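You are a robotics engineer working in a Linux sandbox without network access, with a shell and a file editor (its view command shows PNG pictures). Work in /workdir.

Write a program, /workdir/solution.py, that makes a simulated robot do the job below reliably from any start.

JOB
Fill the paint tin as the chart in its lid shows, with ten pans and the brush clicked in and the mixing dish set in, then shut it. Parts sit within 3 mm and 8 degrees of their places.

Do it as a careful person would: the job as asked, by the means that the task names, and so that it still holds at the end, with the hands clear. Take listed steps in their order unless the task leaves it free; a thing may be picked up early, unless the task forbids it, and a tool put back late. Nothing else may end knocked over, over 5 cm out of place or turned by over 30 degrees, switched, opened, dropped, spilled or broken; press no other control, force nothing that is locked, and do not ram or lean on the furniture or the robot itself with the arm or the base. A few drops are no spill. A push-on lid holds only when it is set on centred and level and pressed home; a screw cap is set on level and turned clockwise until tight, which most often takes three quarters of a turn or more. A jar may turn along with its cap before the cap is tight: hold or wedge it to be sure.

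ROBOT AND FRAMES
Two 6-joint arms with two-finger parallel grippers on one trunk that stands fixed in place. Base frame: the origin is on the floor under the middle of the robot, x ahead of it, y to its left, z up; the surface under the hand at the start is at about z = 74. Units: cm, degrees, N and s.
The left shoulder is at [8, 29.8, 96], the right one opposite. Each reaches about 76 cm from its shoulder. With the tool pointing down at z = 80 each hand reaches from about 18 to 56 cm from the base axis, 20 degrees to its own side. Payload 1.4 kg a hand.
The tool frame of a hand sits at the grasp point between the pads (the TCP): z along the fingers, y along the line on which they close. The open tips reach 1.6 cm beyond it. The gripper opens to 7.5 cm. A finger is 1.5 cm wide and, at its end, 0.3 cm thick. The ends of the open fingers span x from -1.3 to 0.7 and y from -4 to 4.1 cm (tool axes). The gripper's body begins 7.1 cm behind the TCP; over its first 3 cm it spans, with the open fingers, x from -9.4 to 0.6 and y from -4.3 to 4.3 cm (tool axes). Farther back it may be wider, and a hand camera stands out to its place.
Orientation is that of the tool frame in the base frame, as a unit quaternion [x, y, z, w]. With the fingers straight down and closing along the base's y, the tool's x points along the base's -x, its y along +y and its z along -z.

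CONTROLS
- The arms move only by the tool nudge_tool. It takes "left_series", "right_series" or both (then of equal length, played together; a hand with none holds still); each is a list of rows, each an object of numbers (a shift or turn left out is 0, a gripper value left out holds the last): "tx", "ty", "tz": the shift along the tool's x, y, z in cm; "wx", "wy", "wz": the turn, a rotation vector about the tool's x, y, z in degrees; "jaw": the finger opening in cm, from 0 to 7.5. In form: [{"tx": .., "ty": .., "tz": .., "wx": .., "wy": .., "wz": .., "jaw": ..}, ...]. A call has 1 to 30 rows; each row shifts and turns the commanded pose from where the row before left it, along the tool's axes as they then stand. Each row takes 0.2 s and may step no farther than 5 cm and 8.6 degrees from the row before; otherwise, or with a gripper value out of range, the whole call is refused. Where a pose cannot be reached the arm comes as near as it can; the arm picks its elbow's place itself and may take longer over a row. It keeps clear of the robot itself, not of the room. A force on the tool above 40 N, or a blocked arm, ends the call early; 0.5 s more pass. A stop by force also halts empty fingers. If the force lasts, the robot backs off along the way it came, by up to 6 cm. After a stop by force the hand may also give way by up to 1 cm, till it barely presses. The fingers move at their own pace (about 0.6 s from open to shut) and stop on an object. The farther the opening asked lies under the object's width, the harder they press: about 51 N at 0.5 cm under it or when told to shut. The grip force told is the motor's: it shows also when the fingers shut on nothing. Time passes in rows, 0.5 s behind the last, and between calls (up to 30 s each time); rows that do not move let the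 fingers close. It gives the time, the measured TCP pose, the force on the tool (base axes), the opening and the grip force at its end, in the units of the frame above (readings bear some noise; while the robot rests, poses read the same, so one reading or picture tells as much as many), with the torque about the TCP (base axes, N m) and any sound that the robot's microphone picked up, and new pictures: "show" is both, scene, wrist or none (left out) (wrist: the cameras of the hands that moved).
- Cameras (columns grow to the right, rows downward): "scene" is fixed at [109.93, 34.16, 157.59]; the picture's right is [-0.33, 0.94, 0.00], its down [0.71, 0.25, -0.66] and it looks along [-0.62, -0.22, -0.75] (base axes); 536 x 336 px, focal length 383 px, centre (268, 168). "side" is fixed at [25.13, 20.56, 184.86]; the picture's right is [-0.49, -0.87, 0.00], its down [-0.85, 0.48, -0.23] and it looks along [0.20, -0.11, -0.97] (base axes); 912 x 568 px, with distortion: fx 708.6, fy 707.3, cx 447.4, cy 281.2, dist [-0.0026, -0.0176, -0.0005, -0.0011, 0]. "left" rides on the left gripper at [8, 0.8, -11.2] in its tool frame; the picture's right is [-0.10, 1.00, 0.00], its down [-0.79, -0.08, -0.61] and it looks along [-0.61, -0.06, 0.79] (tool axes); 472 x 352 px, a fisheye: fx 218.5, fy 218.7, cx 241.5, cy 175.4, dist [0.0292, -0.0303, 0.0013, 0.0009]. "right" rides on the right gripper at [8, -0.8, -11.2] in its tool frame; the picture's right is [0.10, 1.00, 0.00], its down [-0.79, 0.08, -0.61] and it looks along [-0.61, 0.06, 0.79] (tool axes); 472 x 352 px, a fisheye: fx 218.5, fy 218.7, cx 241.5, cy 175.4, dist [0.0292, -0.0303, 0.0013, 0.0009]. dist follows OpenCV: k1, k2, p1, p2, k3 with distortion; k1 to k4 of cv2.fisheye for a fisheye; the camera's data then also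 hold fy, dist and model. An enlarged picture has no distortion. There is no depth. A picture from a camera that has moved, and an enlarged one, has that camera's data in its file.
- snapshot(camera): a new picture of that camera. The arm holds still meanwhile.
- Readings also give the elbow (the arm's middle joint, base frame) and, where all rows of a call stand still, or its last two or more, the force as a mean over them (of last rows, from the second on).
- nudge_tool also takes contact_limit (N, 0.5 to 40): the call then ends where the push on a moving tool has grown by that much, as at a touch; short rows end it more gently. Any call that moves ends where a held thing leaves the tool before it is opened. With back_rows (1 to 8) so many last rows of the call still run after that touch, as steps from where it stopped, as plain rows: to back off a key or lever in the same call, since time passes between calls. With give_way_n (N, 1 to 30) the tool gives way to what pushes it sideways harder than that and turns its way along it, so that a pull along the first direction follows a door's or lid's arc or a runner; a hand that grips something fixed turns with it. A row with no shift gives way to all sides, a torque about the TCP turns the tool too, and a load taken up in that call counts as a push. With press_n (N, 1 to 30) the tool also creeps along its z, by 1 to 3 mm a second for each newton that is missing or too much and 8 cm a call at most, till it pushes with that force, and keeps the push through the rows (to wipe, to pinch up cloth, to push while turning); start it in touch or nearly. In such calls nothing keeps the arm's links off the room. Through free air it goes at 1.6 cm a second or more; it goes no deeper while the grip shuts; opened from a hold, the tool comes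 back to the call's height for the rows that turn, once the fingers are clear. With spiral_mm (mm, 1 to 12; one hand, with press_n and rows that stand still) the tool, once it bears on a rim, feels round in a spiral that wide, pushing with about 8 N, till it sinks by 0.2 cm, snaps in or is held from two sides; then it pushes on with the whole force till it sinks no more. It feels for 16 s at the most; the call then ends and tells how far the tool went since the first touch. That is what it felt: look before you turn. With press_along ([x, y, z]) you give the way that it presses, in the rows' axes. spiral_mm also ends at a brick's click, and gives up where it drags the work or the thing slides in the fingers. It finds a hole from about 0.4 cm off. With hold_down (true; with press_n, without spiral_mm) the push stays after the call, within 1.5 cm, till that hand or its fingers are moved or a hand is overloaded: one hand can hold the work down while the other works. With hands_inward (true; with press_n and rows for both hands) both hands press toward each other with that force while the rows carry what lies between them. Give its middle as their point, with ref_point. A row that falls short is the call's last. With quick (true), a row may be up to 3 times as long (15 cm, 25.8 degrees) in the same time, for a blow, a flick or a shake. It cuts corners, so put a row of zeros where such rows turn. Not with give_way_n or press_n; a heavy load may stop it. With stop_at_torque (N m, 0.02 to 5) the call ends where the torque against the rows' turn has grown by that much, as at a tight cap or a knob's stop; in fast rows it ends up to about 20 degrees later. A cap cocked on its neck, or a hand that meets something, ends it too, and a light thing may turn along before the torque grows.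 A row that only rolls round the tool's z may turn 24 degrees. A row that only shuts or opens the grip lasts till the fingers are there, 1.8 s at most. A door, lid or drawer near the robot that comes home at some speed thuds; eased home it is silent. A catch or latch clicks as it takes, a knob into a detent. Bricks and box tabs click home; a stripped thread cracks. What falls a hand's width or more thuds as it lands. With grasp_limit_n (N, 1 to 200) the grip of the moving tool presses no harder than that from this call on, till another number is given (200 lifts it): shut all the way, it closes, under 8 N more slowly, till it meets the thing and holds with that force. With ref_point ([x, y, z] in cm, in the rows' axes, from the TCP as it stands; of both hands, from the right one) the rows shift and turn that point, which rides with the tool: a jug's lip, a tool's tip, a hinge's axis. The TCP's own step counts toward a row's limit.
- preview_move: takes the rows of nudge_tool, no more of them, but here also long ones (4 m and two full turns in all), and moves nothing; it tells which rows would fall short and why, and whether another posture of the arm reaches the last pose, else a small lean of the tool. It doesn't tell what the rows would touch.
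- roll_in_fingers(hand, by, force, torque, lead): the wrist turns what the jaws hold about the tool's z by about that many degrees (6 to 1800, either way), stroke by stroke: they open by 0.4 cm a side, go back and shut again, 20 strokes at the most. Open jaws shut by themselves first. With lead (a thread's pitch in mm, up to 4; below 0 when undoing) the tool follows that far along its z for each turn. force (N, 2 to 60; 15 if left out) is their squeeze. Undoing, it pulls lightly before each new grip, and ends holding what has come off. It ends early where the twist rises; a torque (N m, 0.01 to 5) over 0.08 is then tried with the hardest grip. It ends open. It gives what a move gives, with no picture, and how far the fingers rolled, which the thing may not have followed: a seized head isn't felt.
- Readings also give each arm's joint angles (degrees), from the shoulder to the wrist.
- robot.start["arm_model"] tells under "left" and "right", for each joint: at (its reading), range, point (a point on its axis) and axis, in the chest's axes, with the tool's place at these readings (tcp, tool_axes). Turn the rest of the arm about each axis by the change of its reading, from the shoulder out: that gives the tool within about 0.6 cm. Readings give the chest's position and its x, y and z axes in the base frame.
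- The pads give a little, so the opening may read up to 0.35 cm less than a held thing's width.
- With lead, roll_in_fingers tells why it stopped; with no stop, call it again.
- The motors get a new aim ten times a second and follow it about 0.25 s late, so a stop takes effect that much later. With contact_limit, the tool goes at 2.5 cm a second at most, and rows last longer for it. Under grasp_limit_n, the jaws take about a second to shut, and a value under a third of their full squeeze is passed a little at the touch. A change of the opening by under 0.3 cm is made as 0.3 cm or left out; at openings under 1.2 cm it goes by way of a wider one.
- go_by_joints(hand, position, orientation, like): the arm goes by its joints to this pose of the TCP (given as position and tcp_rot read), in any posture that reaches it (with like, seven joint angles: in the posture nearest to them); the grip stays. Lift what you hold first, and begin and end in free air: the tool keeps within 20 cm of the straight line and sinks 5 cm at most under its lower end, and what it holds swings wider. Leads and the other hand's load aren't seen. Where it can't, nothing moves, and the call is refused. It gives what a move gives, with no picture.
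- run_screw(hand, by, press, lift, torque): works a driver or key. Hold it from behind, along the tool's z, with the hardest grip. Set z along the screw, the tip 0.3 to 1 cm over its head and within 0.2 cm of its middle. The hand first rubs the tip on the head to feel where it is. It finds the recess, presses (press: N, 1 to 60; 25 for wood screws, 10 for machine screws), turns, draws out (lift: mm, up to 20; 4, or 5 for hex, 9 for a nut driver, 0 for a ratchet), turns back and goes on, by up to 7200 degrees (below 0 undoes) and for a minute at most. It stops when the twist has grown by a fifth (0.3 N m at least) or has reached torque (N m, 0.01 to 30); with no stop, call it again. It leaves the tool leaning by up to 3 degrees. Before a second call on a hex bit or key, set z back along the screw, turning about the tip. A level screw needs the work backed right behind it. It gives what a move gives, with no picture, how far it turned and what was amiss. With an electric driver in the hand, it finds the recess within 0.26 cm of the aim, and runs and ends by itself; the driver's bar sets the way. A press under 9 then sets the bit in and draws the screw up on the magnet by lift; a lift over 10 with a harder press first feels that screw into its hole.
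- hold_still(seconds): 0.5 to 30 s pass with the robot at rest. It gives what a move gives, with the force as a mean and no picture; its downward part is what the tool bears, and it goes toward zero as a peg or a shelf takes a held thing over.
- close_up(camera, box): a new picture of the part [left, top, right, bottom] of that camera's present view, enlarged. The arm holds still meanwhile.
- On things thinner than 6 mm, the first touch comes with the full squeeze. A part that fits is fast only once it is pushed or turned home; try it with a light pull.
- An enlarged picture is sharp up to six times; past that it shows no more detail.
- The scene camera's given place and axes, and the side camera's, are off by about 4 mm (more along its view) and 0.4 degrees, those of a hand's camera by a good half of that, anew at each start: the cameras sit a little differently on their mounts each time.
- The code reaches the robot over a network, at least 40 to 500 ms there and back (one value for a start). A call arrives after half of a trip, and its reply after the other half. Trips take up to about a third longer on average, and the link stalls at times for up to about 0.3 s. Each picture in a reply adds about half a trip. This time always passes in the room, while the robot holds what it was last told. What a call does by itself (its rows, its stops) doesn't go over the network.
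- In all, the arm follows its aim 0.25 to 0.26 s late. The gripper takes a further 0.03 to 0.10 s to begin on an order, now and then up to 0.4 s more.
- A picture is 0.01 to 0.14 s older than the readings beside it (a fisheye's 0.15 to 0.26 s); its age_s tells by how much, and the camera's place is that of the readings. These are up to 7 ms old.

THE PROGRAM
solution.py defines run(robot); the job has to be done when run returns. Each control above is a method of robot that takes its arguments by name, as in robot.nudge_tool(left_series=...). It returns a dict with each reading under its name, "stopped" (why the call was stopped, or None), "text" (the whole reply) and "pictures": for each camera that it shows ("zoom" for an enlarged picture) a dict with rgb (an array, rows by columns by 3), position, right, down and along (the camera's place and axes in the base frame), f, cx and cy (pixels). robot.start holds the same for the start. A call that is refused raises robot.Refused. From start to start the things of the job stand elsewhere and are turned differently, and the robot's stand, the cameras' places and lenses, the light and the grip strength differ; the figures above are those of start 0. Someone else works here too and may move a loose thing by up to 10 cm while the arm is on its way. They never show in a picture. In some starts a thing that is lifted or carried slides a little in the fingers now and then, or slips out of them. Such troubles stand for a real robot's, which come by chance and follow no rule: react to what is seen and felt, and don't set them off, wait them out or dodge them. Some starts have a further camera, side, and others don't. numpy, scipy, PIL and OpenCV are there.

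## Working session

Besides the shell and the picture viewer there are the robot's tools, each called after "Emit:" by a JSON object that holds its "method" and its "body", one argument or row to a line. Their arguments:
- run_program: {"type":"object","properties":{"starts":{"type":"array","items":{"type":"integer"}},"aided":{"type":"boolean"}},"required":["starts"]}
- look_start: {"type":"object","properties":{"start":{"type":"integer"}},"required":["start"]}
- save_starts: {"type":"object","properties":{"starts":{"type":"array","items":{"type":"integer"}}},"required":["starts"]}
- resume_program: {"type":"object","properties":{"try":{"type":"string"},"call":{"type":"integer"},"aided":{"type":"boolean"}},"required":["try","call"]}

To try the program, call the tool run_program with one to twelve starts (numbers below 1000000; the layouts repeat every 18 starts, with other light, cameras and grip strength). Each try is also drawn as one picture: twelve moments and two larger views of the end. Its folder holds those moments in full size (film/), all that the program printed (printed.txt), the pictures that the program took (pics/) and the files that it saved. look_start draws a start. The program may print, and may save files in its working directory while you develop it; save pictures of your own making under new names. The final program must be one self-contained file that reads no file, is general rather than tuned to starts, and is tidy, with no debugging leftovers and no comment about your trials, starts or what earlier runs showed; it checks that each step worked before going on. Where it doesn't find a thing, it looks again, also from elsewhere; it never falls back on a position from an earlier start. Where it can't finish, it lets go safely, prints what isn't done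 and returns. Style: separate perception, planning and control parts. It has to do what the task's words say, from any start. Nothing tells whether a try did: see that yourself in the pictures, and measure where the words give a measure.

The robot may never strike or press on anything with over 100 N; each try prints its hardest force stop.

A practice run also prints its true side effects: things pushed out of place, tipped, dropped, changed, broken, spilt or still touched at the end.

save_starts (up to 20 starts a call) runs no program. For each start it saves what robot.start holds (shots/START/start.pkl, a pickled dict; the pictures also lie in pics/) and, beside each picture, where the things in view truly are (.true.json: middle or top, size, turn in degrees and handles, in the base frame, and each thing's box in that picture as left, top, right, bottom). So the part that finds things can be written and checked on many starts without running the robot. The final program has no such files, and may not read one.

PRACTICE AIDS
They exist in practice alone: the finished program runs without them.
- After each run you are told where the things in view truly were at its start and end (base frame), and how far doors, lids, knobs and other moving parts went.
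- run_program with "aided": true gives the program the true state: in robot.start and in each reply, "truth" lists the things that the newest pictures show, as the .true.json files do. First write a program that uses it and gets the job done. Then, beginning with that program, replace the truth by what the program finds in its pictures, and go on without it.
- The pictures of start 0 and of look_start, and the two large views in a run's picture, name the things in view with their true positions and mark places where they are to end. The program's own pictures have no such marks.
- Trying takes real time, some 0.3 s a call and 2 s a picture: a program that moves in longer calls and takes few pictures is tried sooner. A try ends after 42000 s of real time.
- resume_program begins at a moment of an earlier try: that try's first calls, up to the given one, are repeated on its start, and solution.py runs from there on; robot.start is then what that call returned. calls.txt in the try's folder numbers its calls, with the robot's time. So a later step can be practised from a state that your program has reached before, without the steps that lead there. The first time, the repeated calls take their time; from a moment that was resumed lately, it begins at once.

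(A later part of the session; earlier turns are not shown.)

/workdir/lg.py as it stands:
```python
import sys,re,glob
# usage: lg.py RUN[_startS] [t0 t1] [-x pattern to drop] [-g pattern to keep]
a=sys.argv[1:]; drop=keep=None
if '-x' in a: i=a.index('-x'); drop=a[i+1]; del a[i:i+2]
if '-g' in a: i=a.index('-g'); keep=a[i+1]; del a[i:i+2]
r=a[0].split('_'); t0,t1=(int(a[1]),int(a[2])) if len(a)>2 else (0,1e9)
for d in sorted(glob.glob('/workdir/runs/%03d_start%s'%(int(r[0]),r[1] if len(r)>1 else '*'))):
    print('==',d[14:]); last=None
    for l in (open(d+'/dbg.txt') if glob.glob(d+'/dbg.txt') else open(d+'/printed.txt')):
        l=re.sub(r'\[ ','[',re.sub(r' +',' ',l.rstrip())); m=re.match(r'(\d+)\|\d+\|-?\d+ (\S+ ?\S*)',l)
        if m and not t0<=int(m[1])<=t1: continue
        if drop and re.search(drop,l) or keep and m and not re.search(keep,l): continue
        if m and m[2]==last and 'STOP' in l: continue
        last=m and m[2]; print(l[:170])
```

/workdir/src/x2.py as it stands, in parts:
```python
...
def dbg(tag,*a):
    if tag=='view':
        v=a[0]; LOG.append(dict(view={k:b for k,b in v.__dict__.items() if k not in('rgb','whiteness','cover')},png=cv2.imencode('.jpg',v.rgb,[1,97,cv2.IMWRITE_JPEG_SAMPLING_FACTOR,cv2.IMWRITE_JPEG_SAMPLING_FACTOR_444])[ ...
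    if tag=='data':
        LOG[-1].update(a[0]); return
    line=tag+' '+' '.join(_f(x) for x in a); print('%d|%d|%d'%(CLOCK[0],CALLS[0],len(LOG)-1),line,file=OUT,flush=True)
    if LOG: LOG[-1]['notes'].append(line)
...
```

View /workdir/v/m.png

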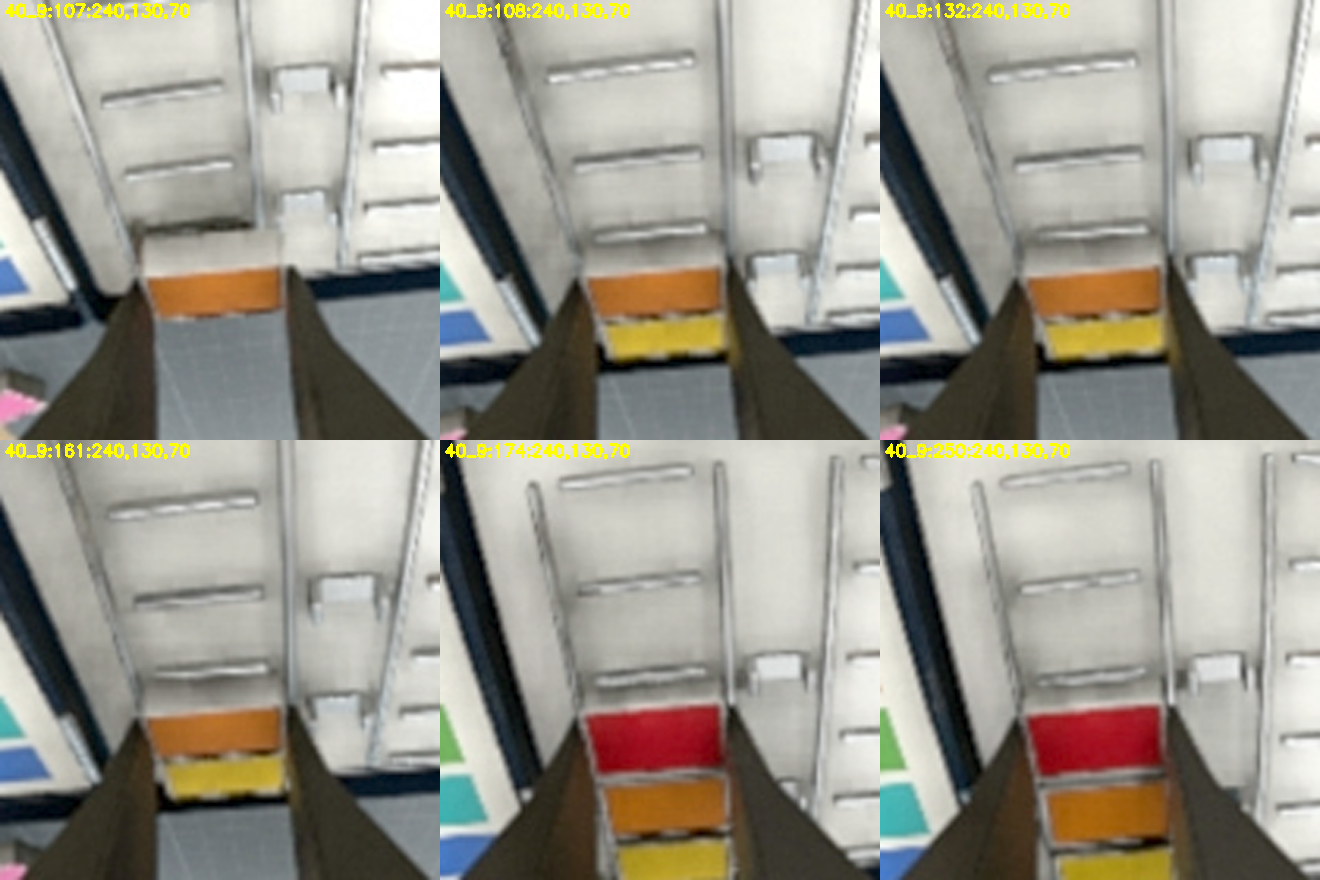

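```bash
cd /workdir; cat > t56.py <<'E'
import glob,re,collections
for d in sorted(glob.glob('runs/03[129]_*')+glob.glob('runs/04*')):
    try: L=[re.sub(r'^\S+ ','',l).split() for l in open(d+'/dbg.txt') if l.strip()]
    except: continue
    name=None; out=[]; cur=[]
    for i,w in enumerate(L):
        if not w: continue
        if w[0]=='PART': name=w[1]
        if w[0]=='gripped' : cur=[]; out.append((name,cur,tilt))
        if w[0]=='plan': tilt=w[2]
        if w[0]=='sunk' and name not in('brush','dish'): cur.append(int(round(100*float(w[2]))))
    print(d[5:],' '.join('%s(%s)%s'%(n[:3],t,','.join(map(str,c))) for n,c,t in out if c))
E
python3 t56.py; python3 lg.py 40_7 2482 3300 -x 'spot|line up|see tin|held' | cut -c1-120 | head -70
```

```text
032_start1 pin(11)12 pur(4)14 blu(4)20 tea(32)21 gre(4)13 bro(11)13 bla(4)13 ora(4)22
032_start3 pur(25)13 pin(4)25 red(-26)11 ora(4)18 yel(4)15 bla(4)15 bro(4)18 gre(4)15 tea(4)22,22,22 blu(11)5
032_start4 pur(4)39,39,20 pin(38)14 red(32)14 ora(32)40,19 yel(25)15 bla(32)-1 bro(32)33 gre(11)16 tea(32)14 blu(18)40,39,25 blu(18)38,15
032_start5 pur(4)25 pin(11)16 red(4)19 ora(32)20 yel(18)17 bla(4)15 bro(18)43,43,19 gre(4)16 tea(25)39 blu(18)22,21
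039_start1 yel(-3)20 ora(-3)27 red(4)17 pin(11)14 pur(4)12 blu(4)25 tea(4)14 gre(-3)12 bro(18)17 bla(4)11
039_start8 ora(11)9 red(11)17 yel(4)17 pin(11)16 pur(4)106,111,112,112,112,112,112 pur(4)18 tea(18)20 gre(4)19 blu(18)12 bro(25)21 bla(25)18
040_start10 yel(4)16 ora(25)18 red(4)16 pin(4)16 pur(11)19 blu(11)17 tea(25)16 gre(25)11 bro(38)-10,-12,-15 bla(4)12
040_start11 yel(4)13 ora(4)14 red(4)12 pin(4)13 pur(25)13 blu(4)23 tea(4)11 gre(4)47,26 bro(4)20 bla(4)16
040_start6 yel(11)32,9 ora(11)14 red(4)18 pin(11)18 pur(18)15 blu(4)17 tea(38)7,8 gre(-3)13 bro(18)12 bla(11)16
040_start7 yel(4)16 red(4)9 pin(11)16 pur(-3)3 blu(11)11 tea(18)11 gre(11)12,11,6,7,7 gre(18)2,3,3,6,2,7,8 gre(4)13,15 bro(25)13 bla(4)15,6 ora(-10)17
040_start9 yel(32)15 ora(25)79 ora(25)22,22,21,21,21,17 red(4)25,24,25,105,107,101,27 red(4)15 pin(18)18 pur(11)17 blu(32)17 tea(32)13 gre(-10)50,10 bro(25)53,51,46,49,22 bla(32)21,-2,-3,-3,-2,-4,19 bla(-3)12
== 040_start7
2482|1728|862 seated brown (1.00 [-0.04 -0.02 0.11 0.03 -0.06 0.44])
2482|1728|862 DONE brown True True
2482|1728|862 PART black 0 black [39.9 38.79 74.16]
2493|1733|863 hover black ((black 0.64)) [0.04 -0.24 -0.01 -0.1 2.28 -1.04]
2493|1733|863 plan 0.07 4 0.00 3.00 True
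2497|1735|864 take (0.83 7.50 [-0.32 -0.34 -0.88 0.29 2.78 0.15])
2503|1738|865 take (0.73 0.66 [0.04 -0.01 -0.08 -0.34 0.56 0.06])
2504|1739|865 gripped 2.86 57.10
2534|1757|873 sunk 0.21 0.15 [-5. 2.6 2.5] False
2539|1761|875 pull 1.16 1.13
2564|1776|882 sunk 0.15 0.06 [-4.8 2.9 2.3] False
2566|1777|882 press 6 [-4.6 4.1 7.7] False
2568|1778|882 press 11 [-1.7 0.5 12.5] False
2570|1779|882 press 16 [-2.4 -0.2 18.5] False
2571|1780|882 press 21 [-4. 1.8 23. ] False
2573|1781|882 press 26 [-1.1 -0.7 26.4] False
2579|1787|884 seated black (0.72 [0.08 0.19 0.08 3.09 -3.59 2.93])
2588|1792|886 poke 0.16
2594|1795|886 press 6 [2.8 -1.3 8.3] False
2595|1796|886 press 11 [-1.4 0.6 12.8] False
2597|1797|886 press 16 [3.1 -1. 19.1] False
2599|1798|886 press 21 [0. 0.6 23.5] False
2600|1799|886 press 26 [-1.5 1.4 29.5] False
2602|1800|886 press 31 [3.6 -0.9 33.1] False
2603|1801|886 STOP nudge_tool stopped in row 3 (left hand): the arm was blocked (hand on something o () [28. 68. 0. 45. 
2612|1808|888 poke 0.01
2618|1811|888 press 6 [-4.7 1.6 8.7] False
2619|1812|888 press 11 [-5.1 2.4 12.7] False
2621|1813|888 press 16 [-2. 1.4 18.5] False
2623|1814|888 press 21 [-0.6 -0.1 24.4] False
2624|1815|888 press 26 [0.3 0.6 28.3] False
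2626|1816|888 STOP nudge_tool stopped in row 4 (left hand): the arm was blocked (hand on something o () [28. 67. 0. 47. 
2635|1823|890 poke 0.12
2641|1826|890 press 6 [-3.5 1.7 7.2] False
2643|1827|890 press 11 [-3.4 1.1 11.6] False
2644|1828|890 press 16 [-2.7 2.4 17.2] False
2646|1829|890 press 21 [-1.8 1.6 23.3] False
2648|1830|890 press 26 [-1.8 1.3 27.9] False
2649|1831|890 STOP nudge_tool stopped in row 4 (left hand): the arm was blocked (hand on something o () [28. 63. 0. 54. 
2652|1833|890 DONE black True False
2689|1880|931 SEARCH black 0
2752|1939|982 SEARCH black 1
2773|1942|983 hover yellow ((yellow 0.71) (blank 0.86)) [-0.41 0.25 0.41 -0.63 -3.58 177.06]
2773|1942|983 plan 3.16 25 0.00 3.00 True
2783|1945|984 hover white ((grey 0.85)) [-0.11 0.01 0.07 0.44 -0.31 0.2 ]
2830|1987|1018 hover orange ((orange 0.89)) [-2.6 1.48 0.87 3.12 -4.16 6.11]
2830|1987|1018 plan 6.04 25 0.00 3.00 True
2836|1990|1019 hover orange ((yellow 0.65)) [0.67 -0.03 0.22 -1.08 1.08 -0.65]
2864|2024|1047 SEARCH black 2
2919|2061|1070 PART black 1 blank [33.41 20.28 75.37]
2926|2064|1071 hover blank () None
2931|2069|1074 PART black 2 blank [33.38 -2.71 75.02]
2946|2075|1075 hover blank () [0.05 0.61 -0.03 0.31 3.54 2.15]
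2951|2080|1078 PART black 3 blank [73.13 33.44 75.28]
2962|2086|1080 PART black 4 blank [48.61 35.73 75.23]
2969|2089|1081 hover blank () [0.09 0.31 0.26 -1.9 4.21 0.59]
2975|2093|1083 PART black 5 blank [73.84 40.06 75.02]
2979|2097|1085 PART black 6 blank [48.36 -25.35 75.08]
2991|2102|1086 hover blank ((white 0.96)) [0.34 -0.07 -0.43 1.03 179.1 2.17]
2991|2102|1086 plan 7.49 4 0.00 3.00 False
2995|2105|1087 hover white ((white 0.99)) [-0.12 0.02 -0.11 0.77 0.53 -0.24]
2995|2105|1087 plan 7.05 4 0.00 3.00 False
2995|2105|1087 PART black 7 blank [18.37 -33.9 75.26]
3002|2108|1088 hover blank () None
3006|2112|1090 PART black 8 blank [32.99 -53.1 75.43]
3011|2115|1091 hover blank () [-0.45 -0.08 -0.16 0.65 -0.6 -1.55]
3025|2136|1108 PART black 9 blank [23.63 -49.41 75.7 ]
3034|2139|1109 hover blank () None
3050|2157|1123 SEARCH dish 0
```

```bash
cd /workdir && wc -l src/*.py
```

```text
   211 src/a_geom.py
   142 src/b_edges.py
   252 src/c_shapes.py
   104 src/d_find.py
   320 src/e_parts.py
    94 src/f_refit.py
    99 src/g_scene.py
   114 src/h_kin.py
   217 src/i_grasp.py
   109 src/j_lid.py
   192 src/m_arm.py
    96 src/n_hand.py
   133 src/p_survey.py
   358 src/q_parts.py
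   135 src/r_lid.py
   125 src/w_run.py
    41 src/x0.py
     8 src/x1.py
    43 src/x2.py
  2793 total
```

```bash
cd /workdir && cat src/q_parts.py
```

```text
# =============================================================================
# Control: taking a part, seating it, putting it down
# =============================================================================

# Heights over the seat at which a pan meets the ribs, the brush meets its clips, and the brush rests in them.
ON_RIBS, AT_CLIPS, IN_CLIPS = 0.35, 0.45, 0.12
BRUSH_OVER_REST = 0.47


def best_hand(hands, scene, part):
    return min(hands, key=lambda hand: plan_grasp(hand.kin, scene, within_reach(hand.kin, scene, part))[0])


def hover_over(hand, scene, part):
    """Look at a part from above its best grasp. Gives the part, the grasp and whether it is direct; or None."""
    cost, grasp, _ = plan_grasp(hand.kin, scene, within_reach(hand.kin, scene, part))
    for _ in range(4):
        scene.forget(part)
        if not np.isfinite(cost):
            break
        planned = within_reach(hand.kin, scene, part).pose @ grasp.tool
        if not hand.go(shift(z=HOVER) @ planned, scene.fence, jaw=grasp.opening):
            scene.failures.append(planned)
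        view = hand.zoom(part.position, 4.0 + part.half[1])
        seen = [other for other in find_parts(view, part.position) if other.apart(part.position) < 9.0]
        same = [other for other in seen if other.name == part.name
                or (part.name == "blank" or other.name == "blank" and not part.upright)
                and other.apart(part.position) < 2.5]
        found = min(same, key=lambda other: other.apart(part.position), default=None) or refit_lying(view, part)
        dbg('hover', part.name, [(p.name, p.share) for p in seen], found and step_between(part.pose, found.pose))
        scene.absorb(seen)
        if found is None or not same and part.half is PAN_HALF and paint_name(view, found.pose) != part.name:
            scene.failures.append(planned)
            break
        part = found
        scene.forget(part)
        scene.loose.append(part)
        if scene.on_tin(part.position, 4.0):
            see_tin(hand, scene)
        cost, grasp, onward = plan_grasp(hand.kin, scene, within_reach(hand.kin, scene, part), near=hand.tool)
        dbg('plan', cost, grasp.tilt, grasp.lean, grasp.width, onward)
        gap = step_between(hand.tool, shift(z=HOVER) @ part.pose @ grasp.tool)
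        if np.isfinite(hand.kin.strain(part.pose @ grasp.tool)) and length(gap[:3]) < 4.0 and length(gap[3:]) < 16.0:
            return part, grasp, onward
    return None


def approach(hand, part, grasp):
    """Bring the open fingers round a part. Gives the part as last seen; None if they do not get there."""
    hand.land(shift(z=1.2) @ part.pose @ grasp.tool, 1.5, jaw=grasp.opening)
    for looks in range(5):
        part = refit_lying(hand.zoom(part.position, 1.8 + part.half[1]), part)
        dbg('take', part and (part.share, grasp.miss(part, hand.tool), step_between(part.pose @ grasp.tool, hand.tool)))
        if part is None or grasp.miss(part, hand.tool) < 1.1 + 0.25 * looks:
            return part
        if looks > 1 and grasp.miss(part, hand.tool) > 3.5:
            break
        for landings in range(7):
            if not hand.land(part.pose @ grasp.tool, 1.8) or grasp.miss(part, hand.tool) < 0.8 + 0.1 * landings:
                break
    return None


def close_on_brush(hand, grasp):
    """Shut the fingers by steps while they bear on the brush's rest, so that a leaning hand sinks as they close.

    Gives the height of the brush's axis, as this touch tells it.
    """
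    for jaw in (grasp.width + 0.6, grasp.width + 0.3):
        hand.grip(jaw)
        hand.feel_down(1.0)
        dbg('closing', hand.jaw, hand.tool[:3, 3])
    hand.grip(0.0, grasp_limit_n=5)
    dbg('closing', hand.jaw, hand.tool[:3, 3])
    return apply(hand.tool, finger_points(grasp.width, (0.0,)))[:, 2].min() + BRUSH_OVER_REST


def approach_brush(hand, part, grasp):
    """Lower the fingers astride the brush onto what it lies on, and close them lightly. Gives the brush, or None."""
    def zoom():
        return hand.zoom(part.position, 1.5 + part.half[1])

    def miss():
        return grasp.miss(part, hand.sunk_to(part.pose @ grasp.tool))

    def height():
        return (hand.tool - part.pose @ grasp.tool)[2, 3]

    for looks in range(6):
        for _ in range(4 if looks else 1):
            if not hand.aim(part.pose @ grasp.tool, 1.3 if looks else 2.0, jaw=grasp.opening):
                return None
            if miss() < 0.5 + 0.1 * looks:
                break
        part = refit_lying(zoom(), part)
        dbg('aim', part and (part.share, miss(), part.position))
        if part is None:
            return None
        if looks and miss() < 0.7 + 0.1 * looks:
            hand.sink(height())
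            hand.feel_down(2.0)
            view = zoom()
            part = refit_lying(view, part)
            dbg('astride', part and (part.share, (hand.tool - part.pose @ grasp.tool)[:3, 3], miss(), hand.force))
            if part is None:
                return None
            if height() < 0.4 and miss() < 2.0:
                rise = np.clip(close_on_brush(hand, grasp) - part.position[2], -0.7, 0.5)
                dbg('rise', rise)
                return refit_brush_at_height(view, part.slid(view.position, rise)) or part
            hand.relax()
            hand.sink(-1.5)
    return None


def lifts_tin(hand, scene, held):
    """Pull lightly at a part that is held in the tin. If the tin comes along, it is set back."""
    def height():
        see_tin(hand, scene, held)
        return np.array([hand.tool[2, 3], apply(inverse(scene.tin), hand.tool[:3, 3])[2]])

    before = height()
    hand.sink(-1.6)
    risen, freed = height() - before
    dbg('pull', risen, freed)
    if risen < 0.7 or freed > 0.25 * risen:
        return False
    hand.feel_down(6.0)
    return True


def take(hand, scene, part, grasp):
    """Close the fingers on a part and lift it. Gives the part in the tool's frame, or None."""
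    part, held = (approach_brush if part.name == "brush" else approach)(hand, part, grasp), None
    if part is not None:
        tool = hand.tool
        hand.grip(0.0, grasp_limit_n=FULL_GRIP)
        held = in_fingers(part, hand.tool if part.name == "brush" else tool)
        dbg('gripped', hand.jaw, hand.squeeze)
        if not grasp.width - 0.45 < hand.jaw < grasp.opening - 0.4:
            held = None
        elif scene.on_tin(part.position, 0.0) and lifts_tin(hand, scene, held):
            held = None
            if scene.in_seat(part):
                scene.seat(part.name)
        if held is None:
            hand.grip(grasp.opening)
    hand.sink(-1.0)
    hand.rise(HOVER - 1.0)
    return held


def see_held(hand, held, anew=False):
    """The held part as it now sits in the fingers; None if it is not to be made out."""
    view = hand.zoom(apply(hand.tool, held.position), 1.2 + held.half[1])
    part = refit_held(view, held.at(hand.tool @ held.pose), anew)
    dbg('held', part and (part.share, step_between(hand.tool @ held.pose, part.pose)))
    return part and part.at(inverse(hand.tool) @ part.pose)


def seat_error(scene, seat, held, tool):
    """How far a held part is from its seat, along the tin's axes; the worse of its two ends."""
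    ends = np.array([[0, 1, 0], [0, -1, 0]]) * min(held.half[1], 2.0)
    errors = apply(inverse(scene.tin) @ tool @ held.pose, ends) - apply(seat, ends)
    if held.name == "brush":
        errors *= [0.65, 0.7, 1.0]
    return np.abs(errors[:, :2]).max(), errors[:, 2].mean()


def line_up(hand, scene, seat, held, anew):
    """Hover so that lowering the shoulder alone brings the held part onto its seat.

    Gives the part as it was last seen in the fingers, and whether it is lined up.
    """
    entry = shift(z=AT_CLIPS if held.name == "brush" else ON_RIBS) @ seat

    def miss():
        return seat_error(scene, entry, held, hand.sunk_to(scene.tin @ entry @ inverse(held.pose)))[0]

    for landings in range(22):
        if not hand.aim(scene.tin @ entry @ inverse(held.pose), 1.2 if landings else 1.6) or hand.clicked:
            break
        allowed = 0.05 + 0.004 * landings
        dbg('line up', miss())
        if landings % 7 == 0 or miss() < allowed:
            held = see_held(hand, held, anew and landings == 0) if hand.holding else None
            if held is None or not see_tin(hand, scene, held):
                break
            if miss() < allowed + 0.015:
                return held, True
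    return held, False


def press_home(hand, scene, point, most):
    """Push into the tin ever harder, until a click is heard."""
    for force in range(6, most + 1, 5):
        if hand.clicked or not hand.press(-scene.tin[:3, 2], apply(hand.tool, point), force - np.array([3, 1, 0, 0])):
            break
        dbg('press', force, hand.force, hand.clicked)


def hover_over_seat(hand, scene, held):
    """Bring a held part over its seat, wherever the tin has got to. Gives the seat, or None."""
    for moves in range(4):
        cost, seat = plan_seat(hand.kin, scene, held.name, inverse(held.pose))
        above = shift(z=HOVER - 1.0) @ scene.tin @ seat @ inverse(held.pose)
        gap = step_between(hand.tool, above)
        if not np.isfinite(cost) or not hand.holding:
            break
        if moves and length(gap[:3]) < 3.5 and length(gap[3:]) < 16.0:
            return seat
        hand.go(above, scene.fence)
        if not see_tin(hand, scene, held):
            hand.go(look_out(hand, scene.tin[:3, 3]), scene.fence)
            if not see_tin(hand, scene, held):
                break
    return None


def sink_to_seat(hand, scene, seat, held):
    """Lower a lined-up part. Gives the part in the fingers, and whether it has found its way in."""
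    hand.sink(seat_error(scene, seat, held, hand.tool)[1] + (0.7 if held.name == "brush" else 0.3))
    see_tin(hand, scene, held)
    aside, height = seat_error(scene, seat, held, hand.tool)
    if held.name == "brush" and height < 0.45:
        dbg('on clips', aside, height)
        resting = held.at(hand.tool @ held.pose).slid((hand.tool @ hand.mount)[:3, 3], IN_CLIPS - height)
        held = held.at(inverse(hand.tool) @ resting.pose)
        aside, height = seat_error(scene, seat, held, hand.tool)
    dbg('sunk', aside, height, hand.force, hand.clicked)
    return held, aside < 0.16 and height < 0.3 or aside < 0.1


def seat_part(hand, scene, held):
    """Bring a held part into its seat and let go. Gives whether it clicked; None if it is not in."""
    seat = hover_over_seat(hand, scene, held)
    hand.clicked = False
    for attempt in range(7):
        if seat is None:
            break
        held, lined_up = line_up(hand, scene, seat, held, attempt % 3 == 2)
        if held is None:
            break
        held, entered = sink_to_seat(hand, scene, seat, held) if lined_up else (held, False)
        if entered:
            press_home(hand, scene, held.position, 6 if held.name == "dish" else 26)
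        elif not hand.clicked:
            hand.relax()
            hand.clicked = lifts_tin(hand, scene, held)
        if entered or hand.clicked:
            hand.let_go(0.45 if held.name == "brush" else 0.6)
            return hand.clicked
        if not lined_up:
            seat = hover_over_seat(hand, scene, held) if attempt < 2 else None
    return None


def is_seated(hand, scene, name):
    """Whether a part is seen in its seat."""
    seat = scene.tin @ scene.seats[name]
    part = Part(name, seat @ shift(z=0.08))
    part = refit_seated(hand.zoom(part.position, 1.8 + part.half[1]), part)
    error = None if part is None else step_between(seat, part.pose)
    dbg('seated', name, part and (part.share, error))
    return part is not None and np.abs(error[:2]).max() < 0.45 and abs(error[5]) < 7.0


def poke(hands, scene, point, see, tolerance):
    """Press on a point of the tin with the shut fingertips. see(hand) measures the tin anew.

    Gives whether a click was heard.
    """
    index, poses = plan_poke([hand.kin for hand in hands], scene, [[point + UP * HOVER, point]])
    hand = hands[index]
    hand.go(scene.tin @ poses[0], scene.fence, jaw=0.0)
    hand.clicked = False
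    see(hand)
    for landings in range(10):
        if not hand.aim(scene.tin @ poses[1], 0.9) or not see(hand):
            break
        miss = length((inverse(scene.tin) @ hand.sunk_to(scene.tin @ poses[1]) - poses[1])[:2, 3])
        dbg('poke', miss)
        if miss < tolerance:
            hand.feel_down(2.5)
            press_home(hand, scene, [0, 0, TIP_Z], 41)
            hand.relax()
            break
    hand.rise(HOVER)
    return hand.clicked


def click_in(hands, scene, name):
    """Press from above on a part that lies in its seat, until it clicks. Gives whether it did."""
    part = Part(name, scene.seats[name])
    for offset in (-0.9, -2.4, 0.6) if name == "brush" else (0.0, 0.6, -0.6):
        point = apply(part.pose, [0, offset, 0]) + UP * (part.half[2] + 0.15)
        if poke(hands, scene, point, lambda hand: see_tin(hand, scene), 0.2 if name == "brush" else 0.3):
            return True
    return False


def set_down(hand, scene, held, holds):
    """Put a held part down on a bare place from where it can be taken better."""
    seen = []
    for lie, hold in plan_set_downs(hand.kin, [hand.kin, hand.partner.kin], scene, held.name, holds):
        beside = [shift(z=HOVER) @ lie @ shift(x=side * held.half[1]) @ hold for side in (-1.2, 1.2)]
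        hand.go(min(beside, key=hand.kin.strain), scene.fence)
        view = hand.look()
        cover_solid(view, apply(hand.tool, held.corners), 0.4)
        seen.append((clutter(view, held.at(lie)), lie, hold))
        dbg('clutter', seen[-1][0], lie[:3, 3])
        if seen[-1][0] < 0.3 or not hand.holding:
            break
    _, lie, hold = min(seen, key=lambda option: option[0])
    hand.go(shift(z=HOVER) @ lie @ hold, scene.fence)
    if not hand.holding:
        return
    hand.land(shift(z=-3.0) @ hand.command, 1.2)
    hand.feel_down(5.0)
    place = hand.tool @ inverse(hold)
    dbg('set down', place[:3, 3], hand.force)
    hand.let_go(1.6)
    scene.loose.append(held.at(place))


def place_part(hands, scene, part, name):
    """One attempt to bring the part that is wanted, or one that may be it, to its seat or nearer to it."""
    hand = best_hand(hands, scene, part)
    plan = hover_over(hand, scene, part)
    if plan is None:
        search_near(hand, scene, part.name, part.position)
        return
    part, grasp, direct = plan
    if part.name not in (name, "blank"):
        return
    held = take(hand, scene, part, grasp)
    if held is None:
        scene.failures.append(part.pose @ grasp.tool)
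        return
    scene.forget(part)
    scene.searches[part.name] = 0
    if part.name == "brush" and scene.rest is None:
        scene.rest = part.position
    clicked = seat_part(hand, scene, held) if direct else None
    if clicked is not None:
        seen = see_tin(hand, scene) and is_seated(hand, scene, part.name)
        if seen and not clicked and part.name != "dish":
            clicked = click_in(hands, scene, part.name)
        dbg('DONE', part.name, seen, clicked)
        if clicked or seen and part.name == "dish":
            scene.seat(part.name)
            return
    elif hand.holding:
        hand.rise(2.0)
        set_down(hand, scene, held, [inverse(held.pose)] if part.upright else righting_holds(grasp))
    if scene.get(part.name) is None:
        scene.lost_at[part.name] = hand.tool[:3, 3]
        search_near(hand, scene, part.name, hand.tool[:3, 3])
```

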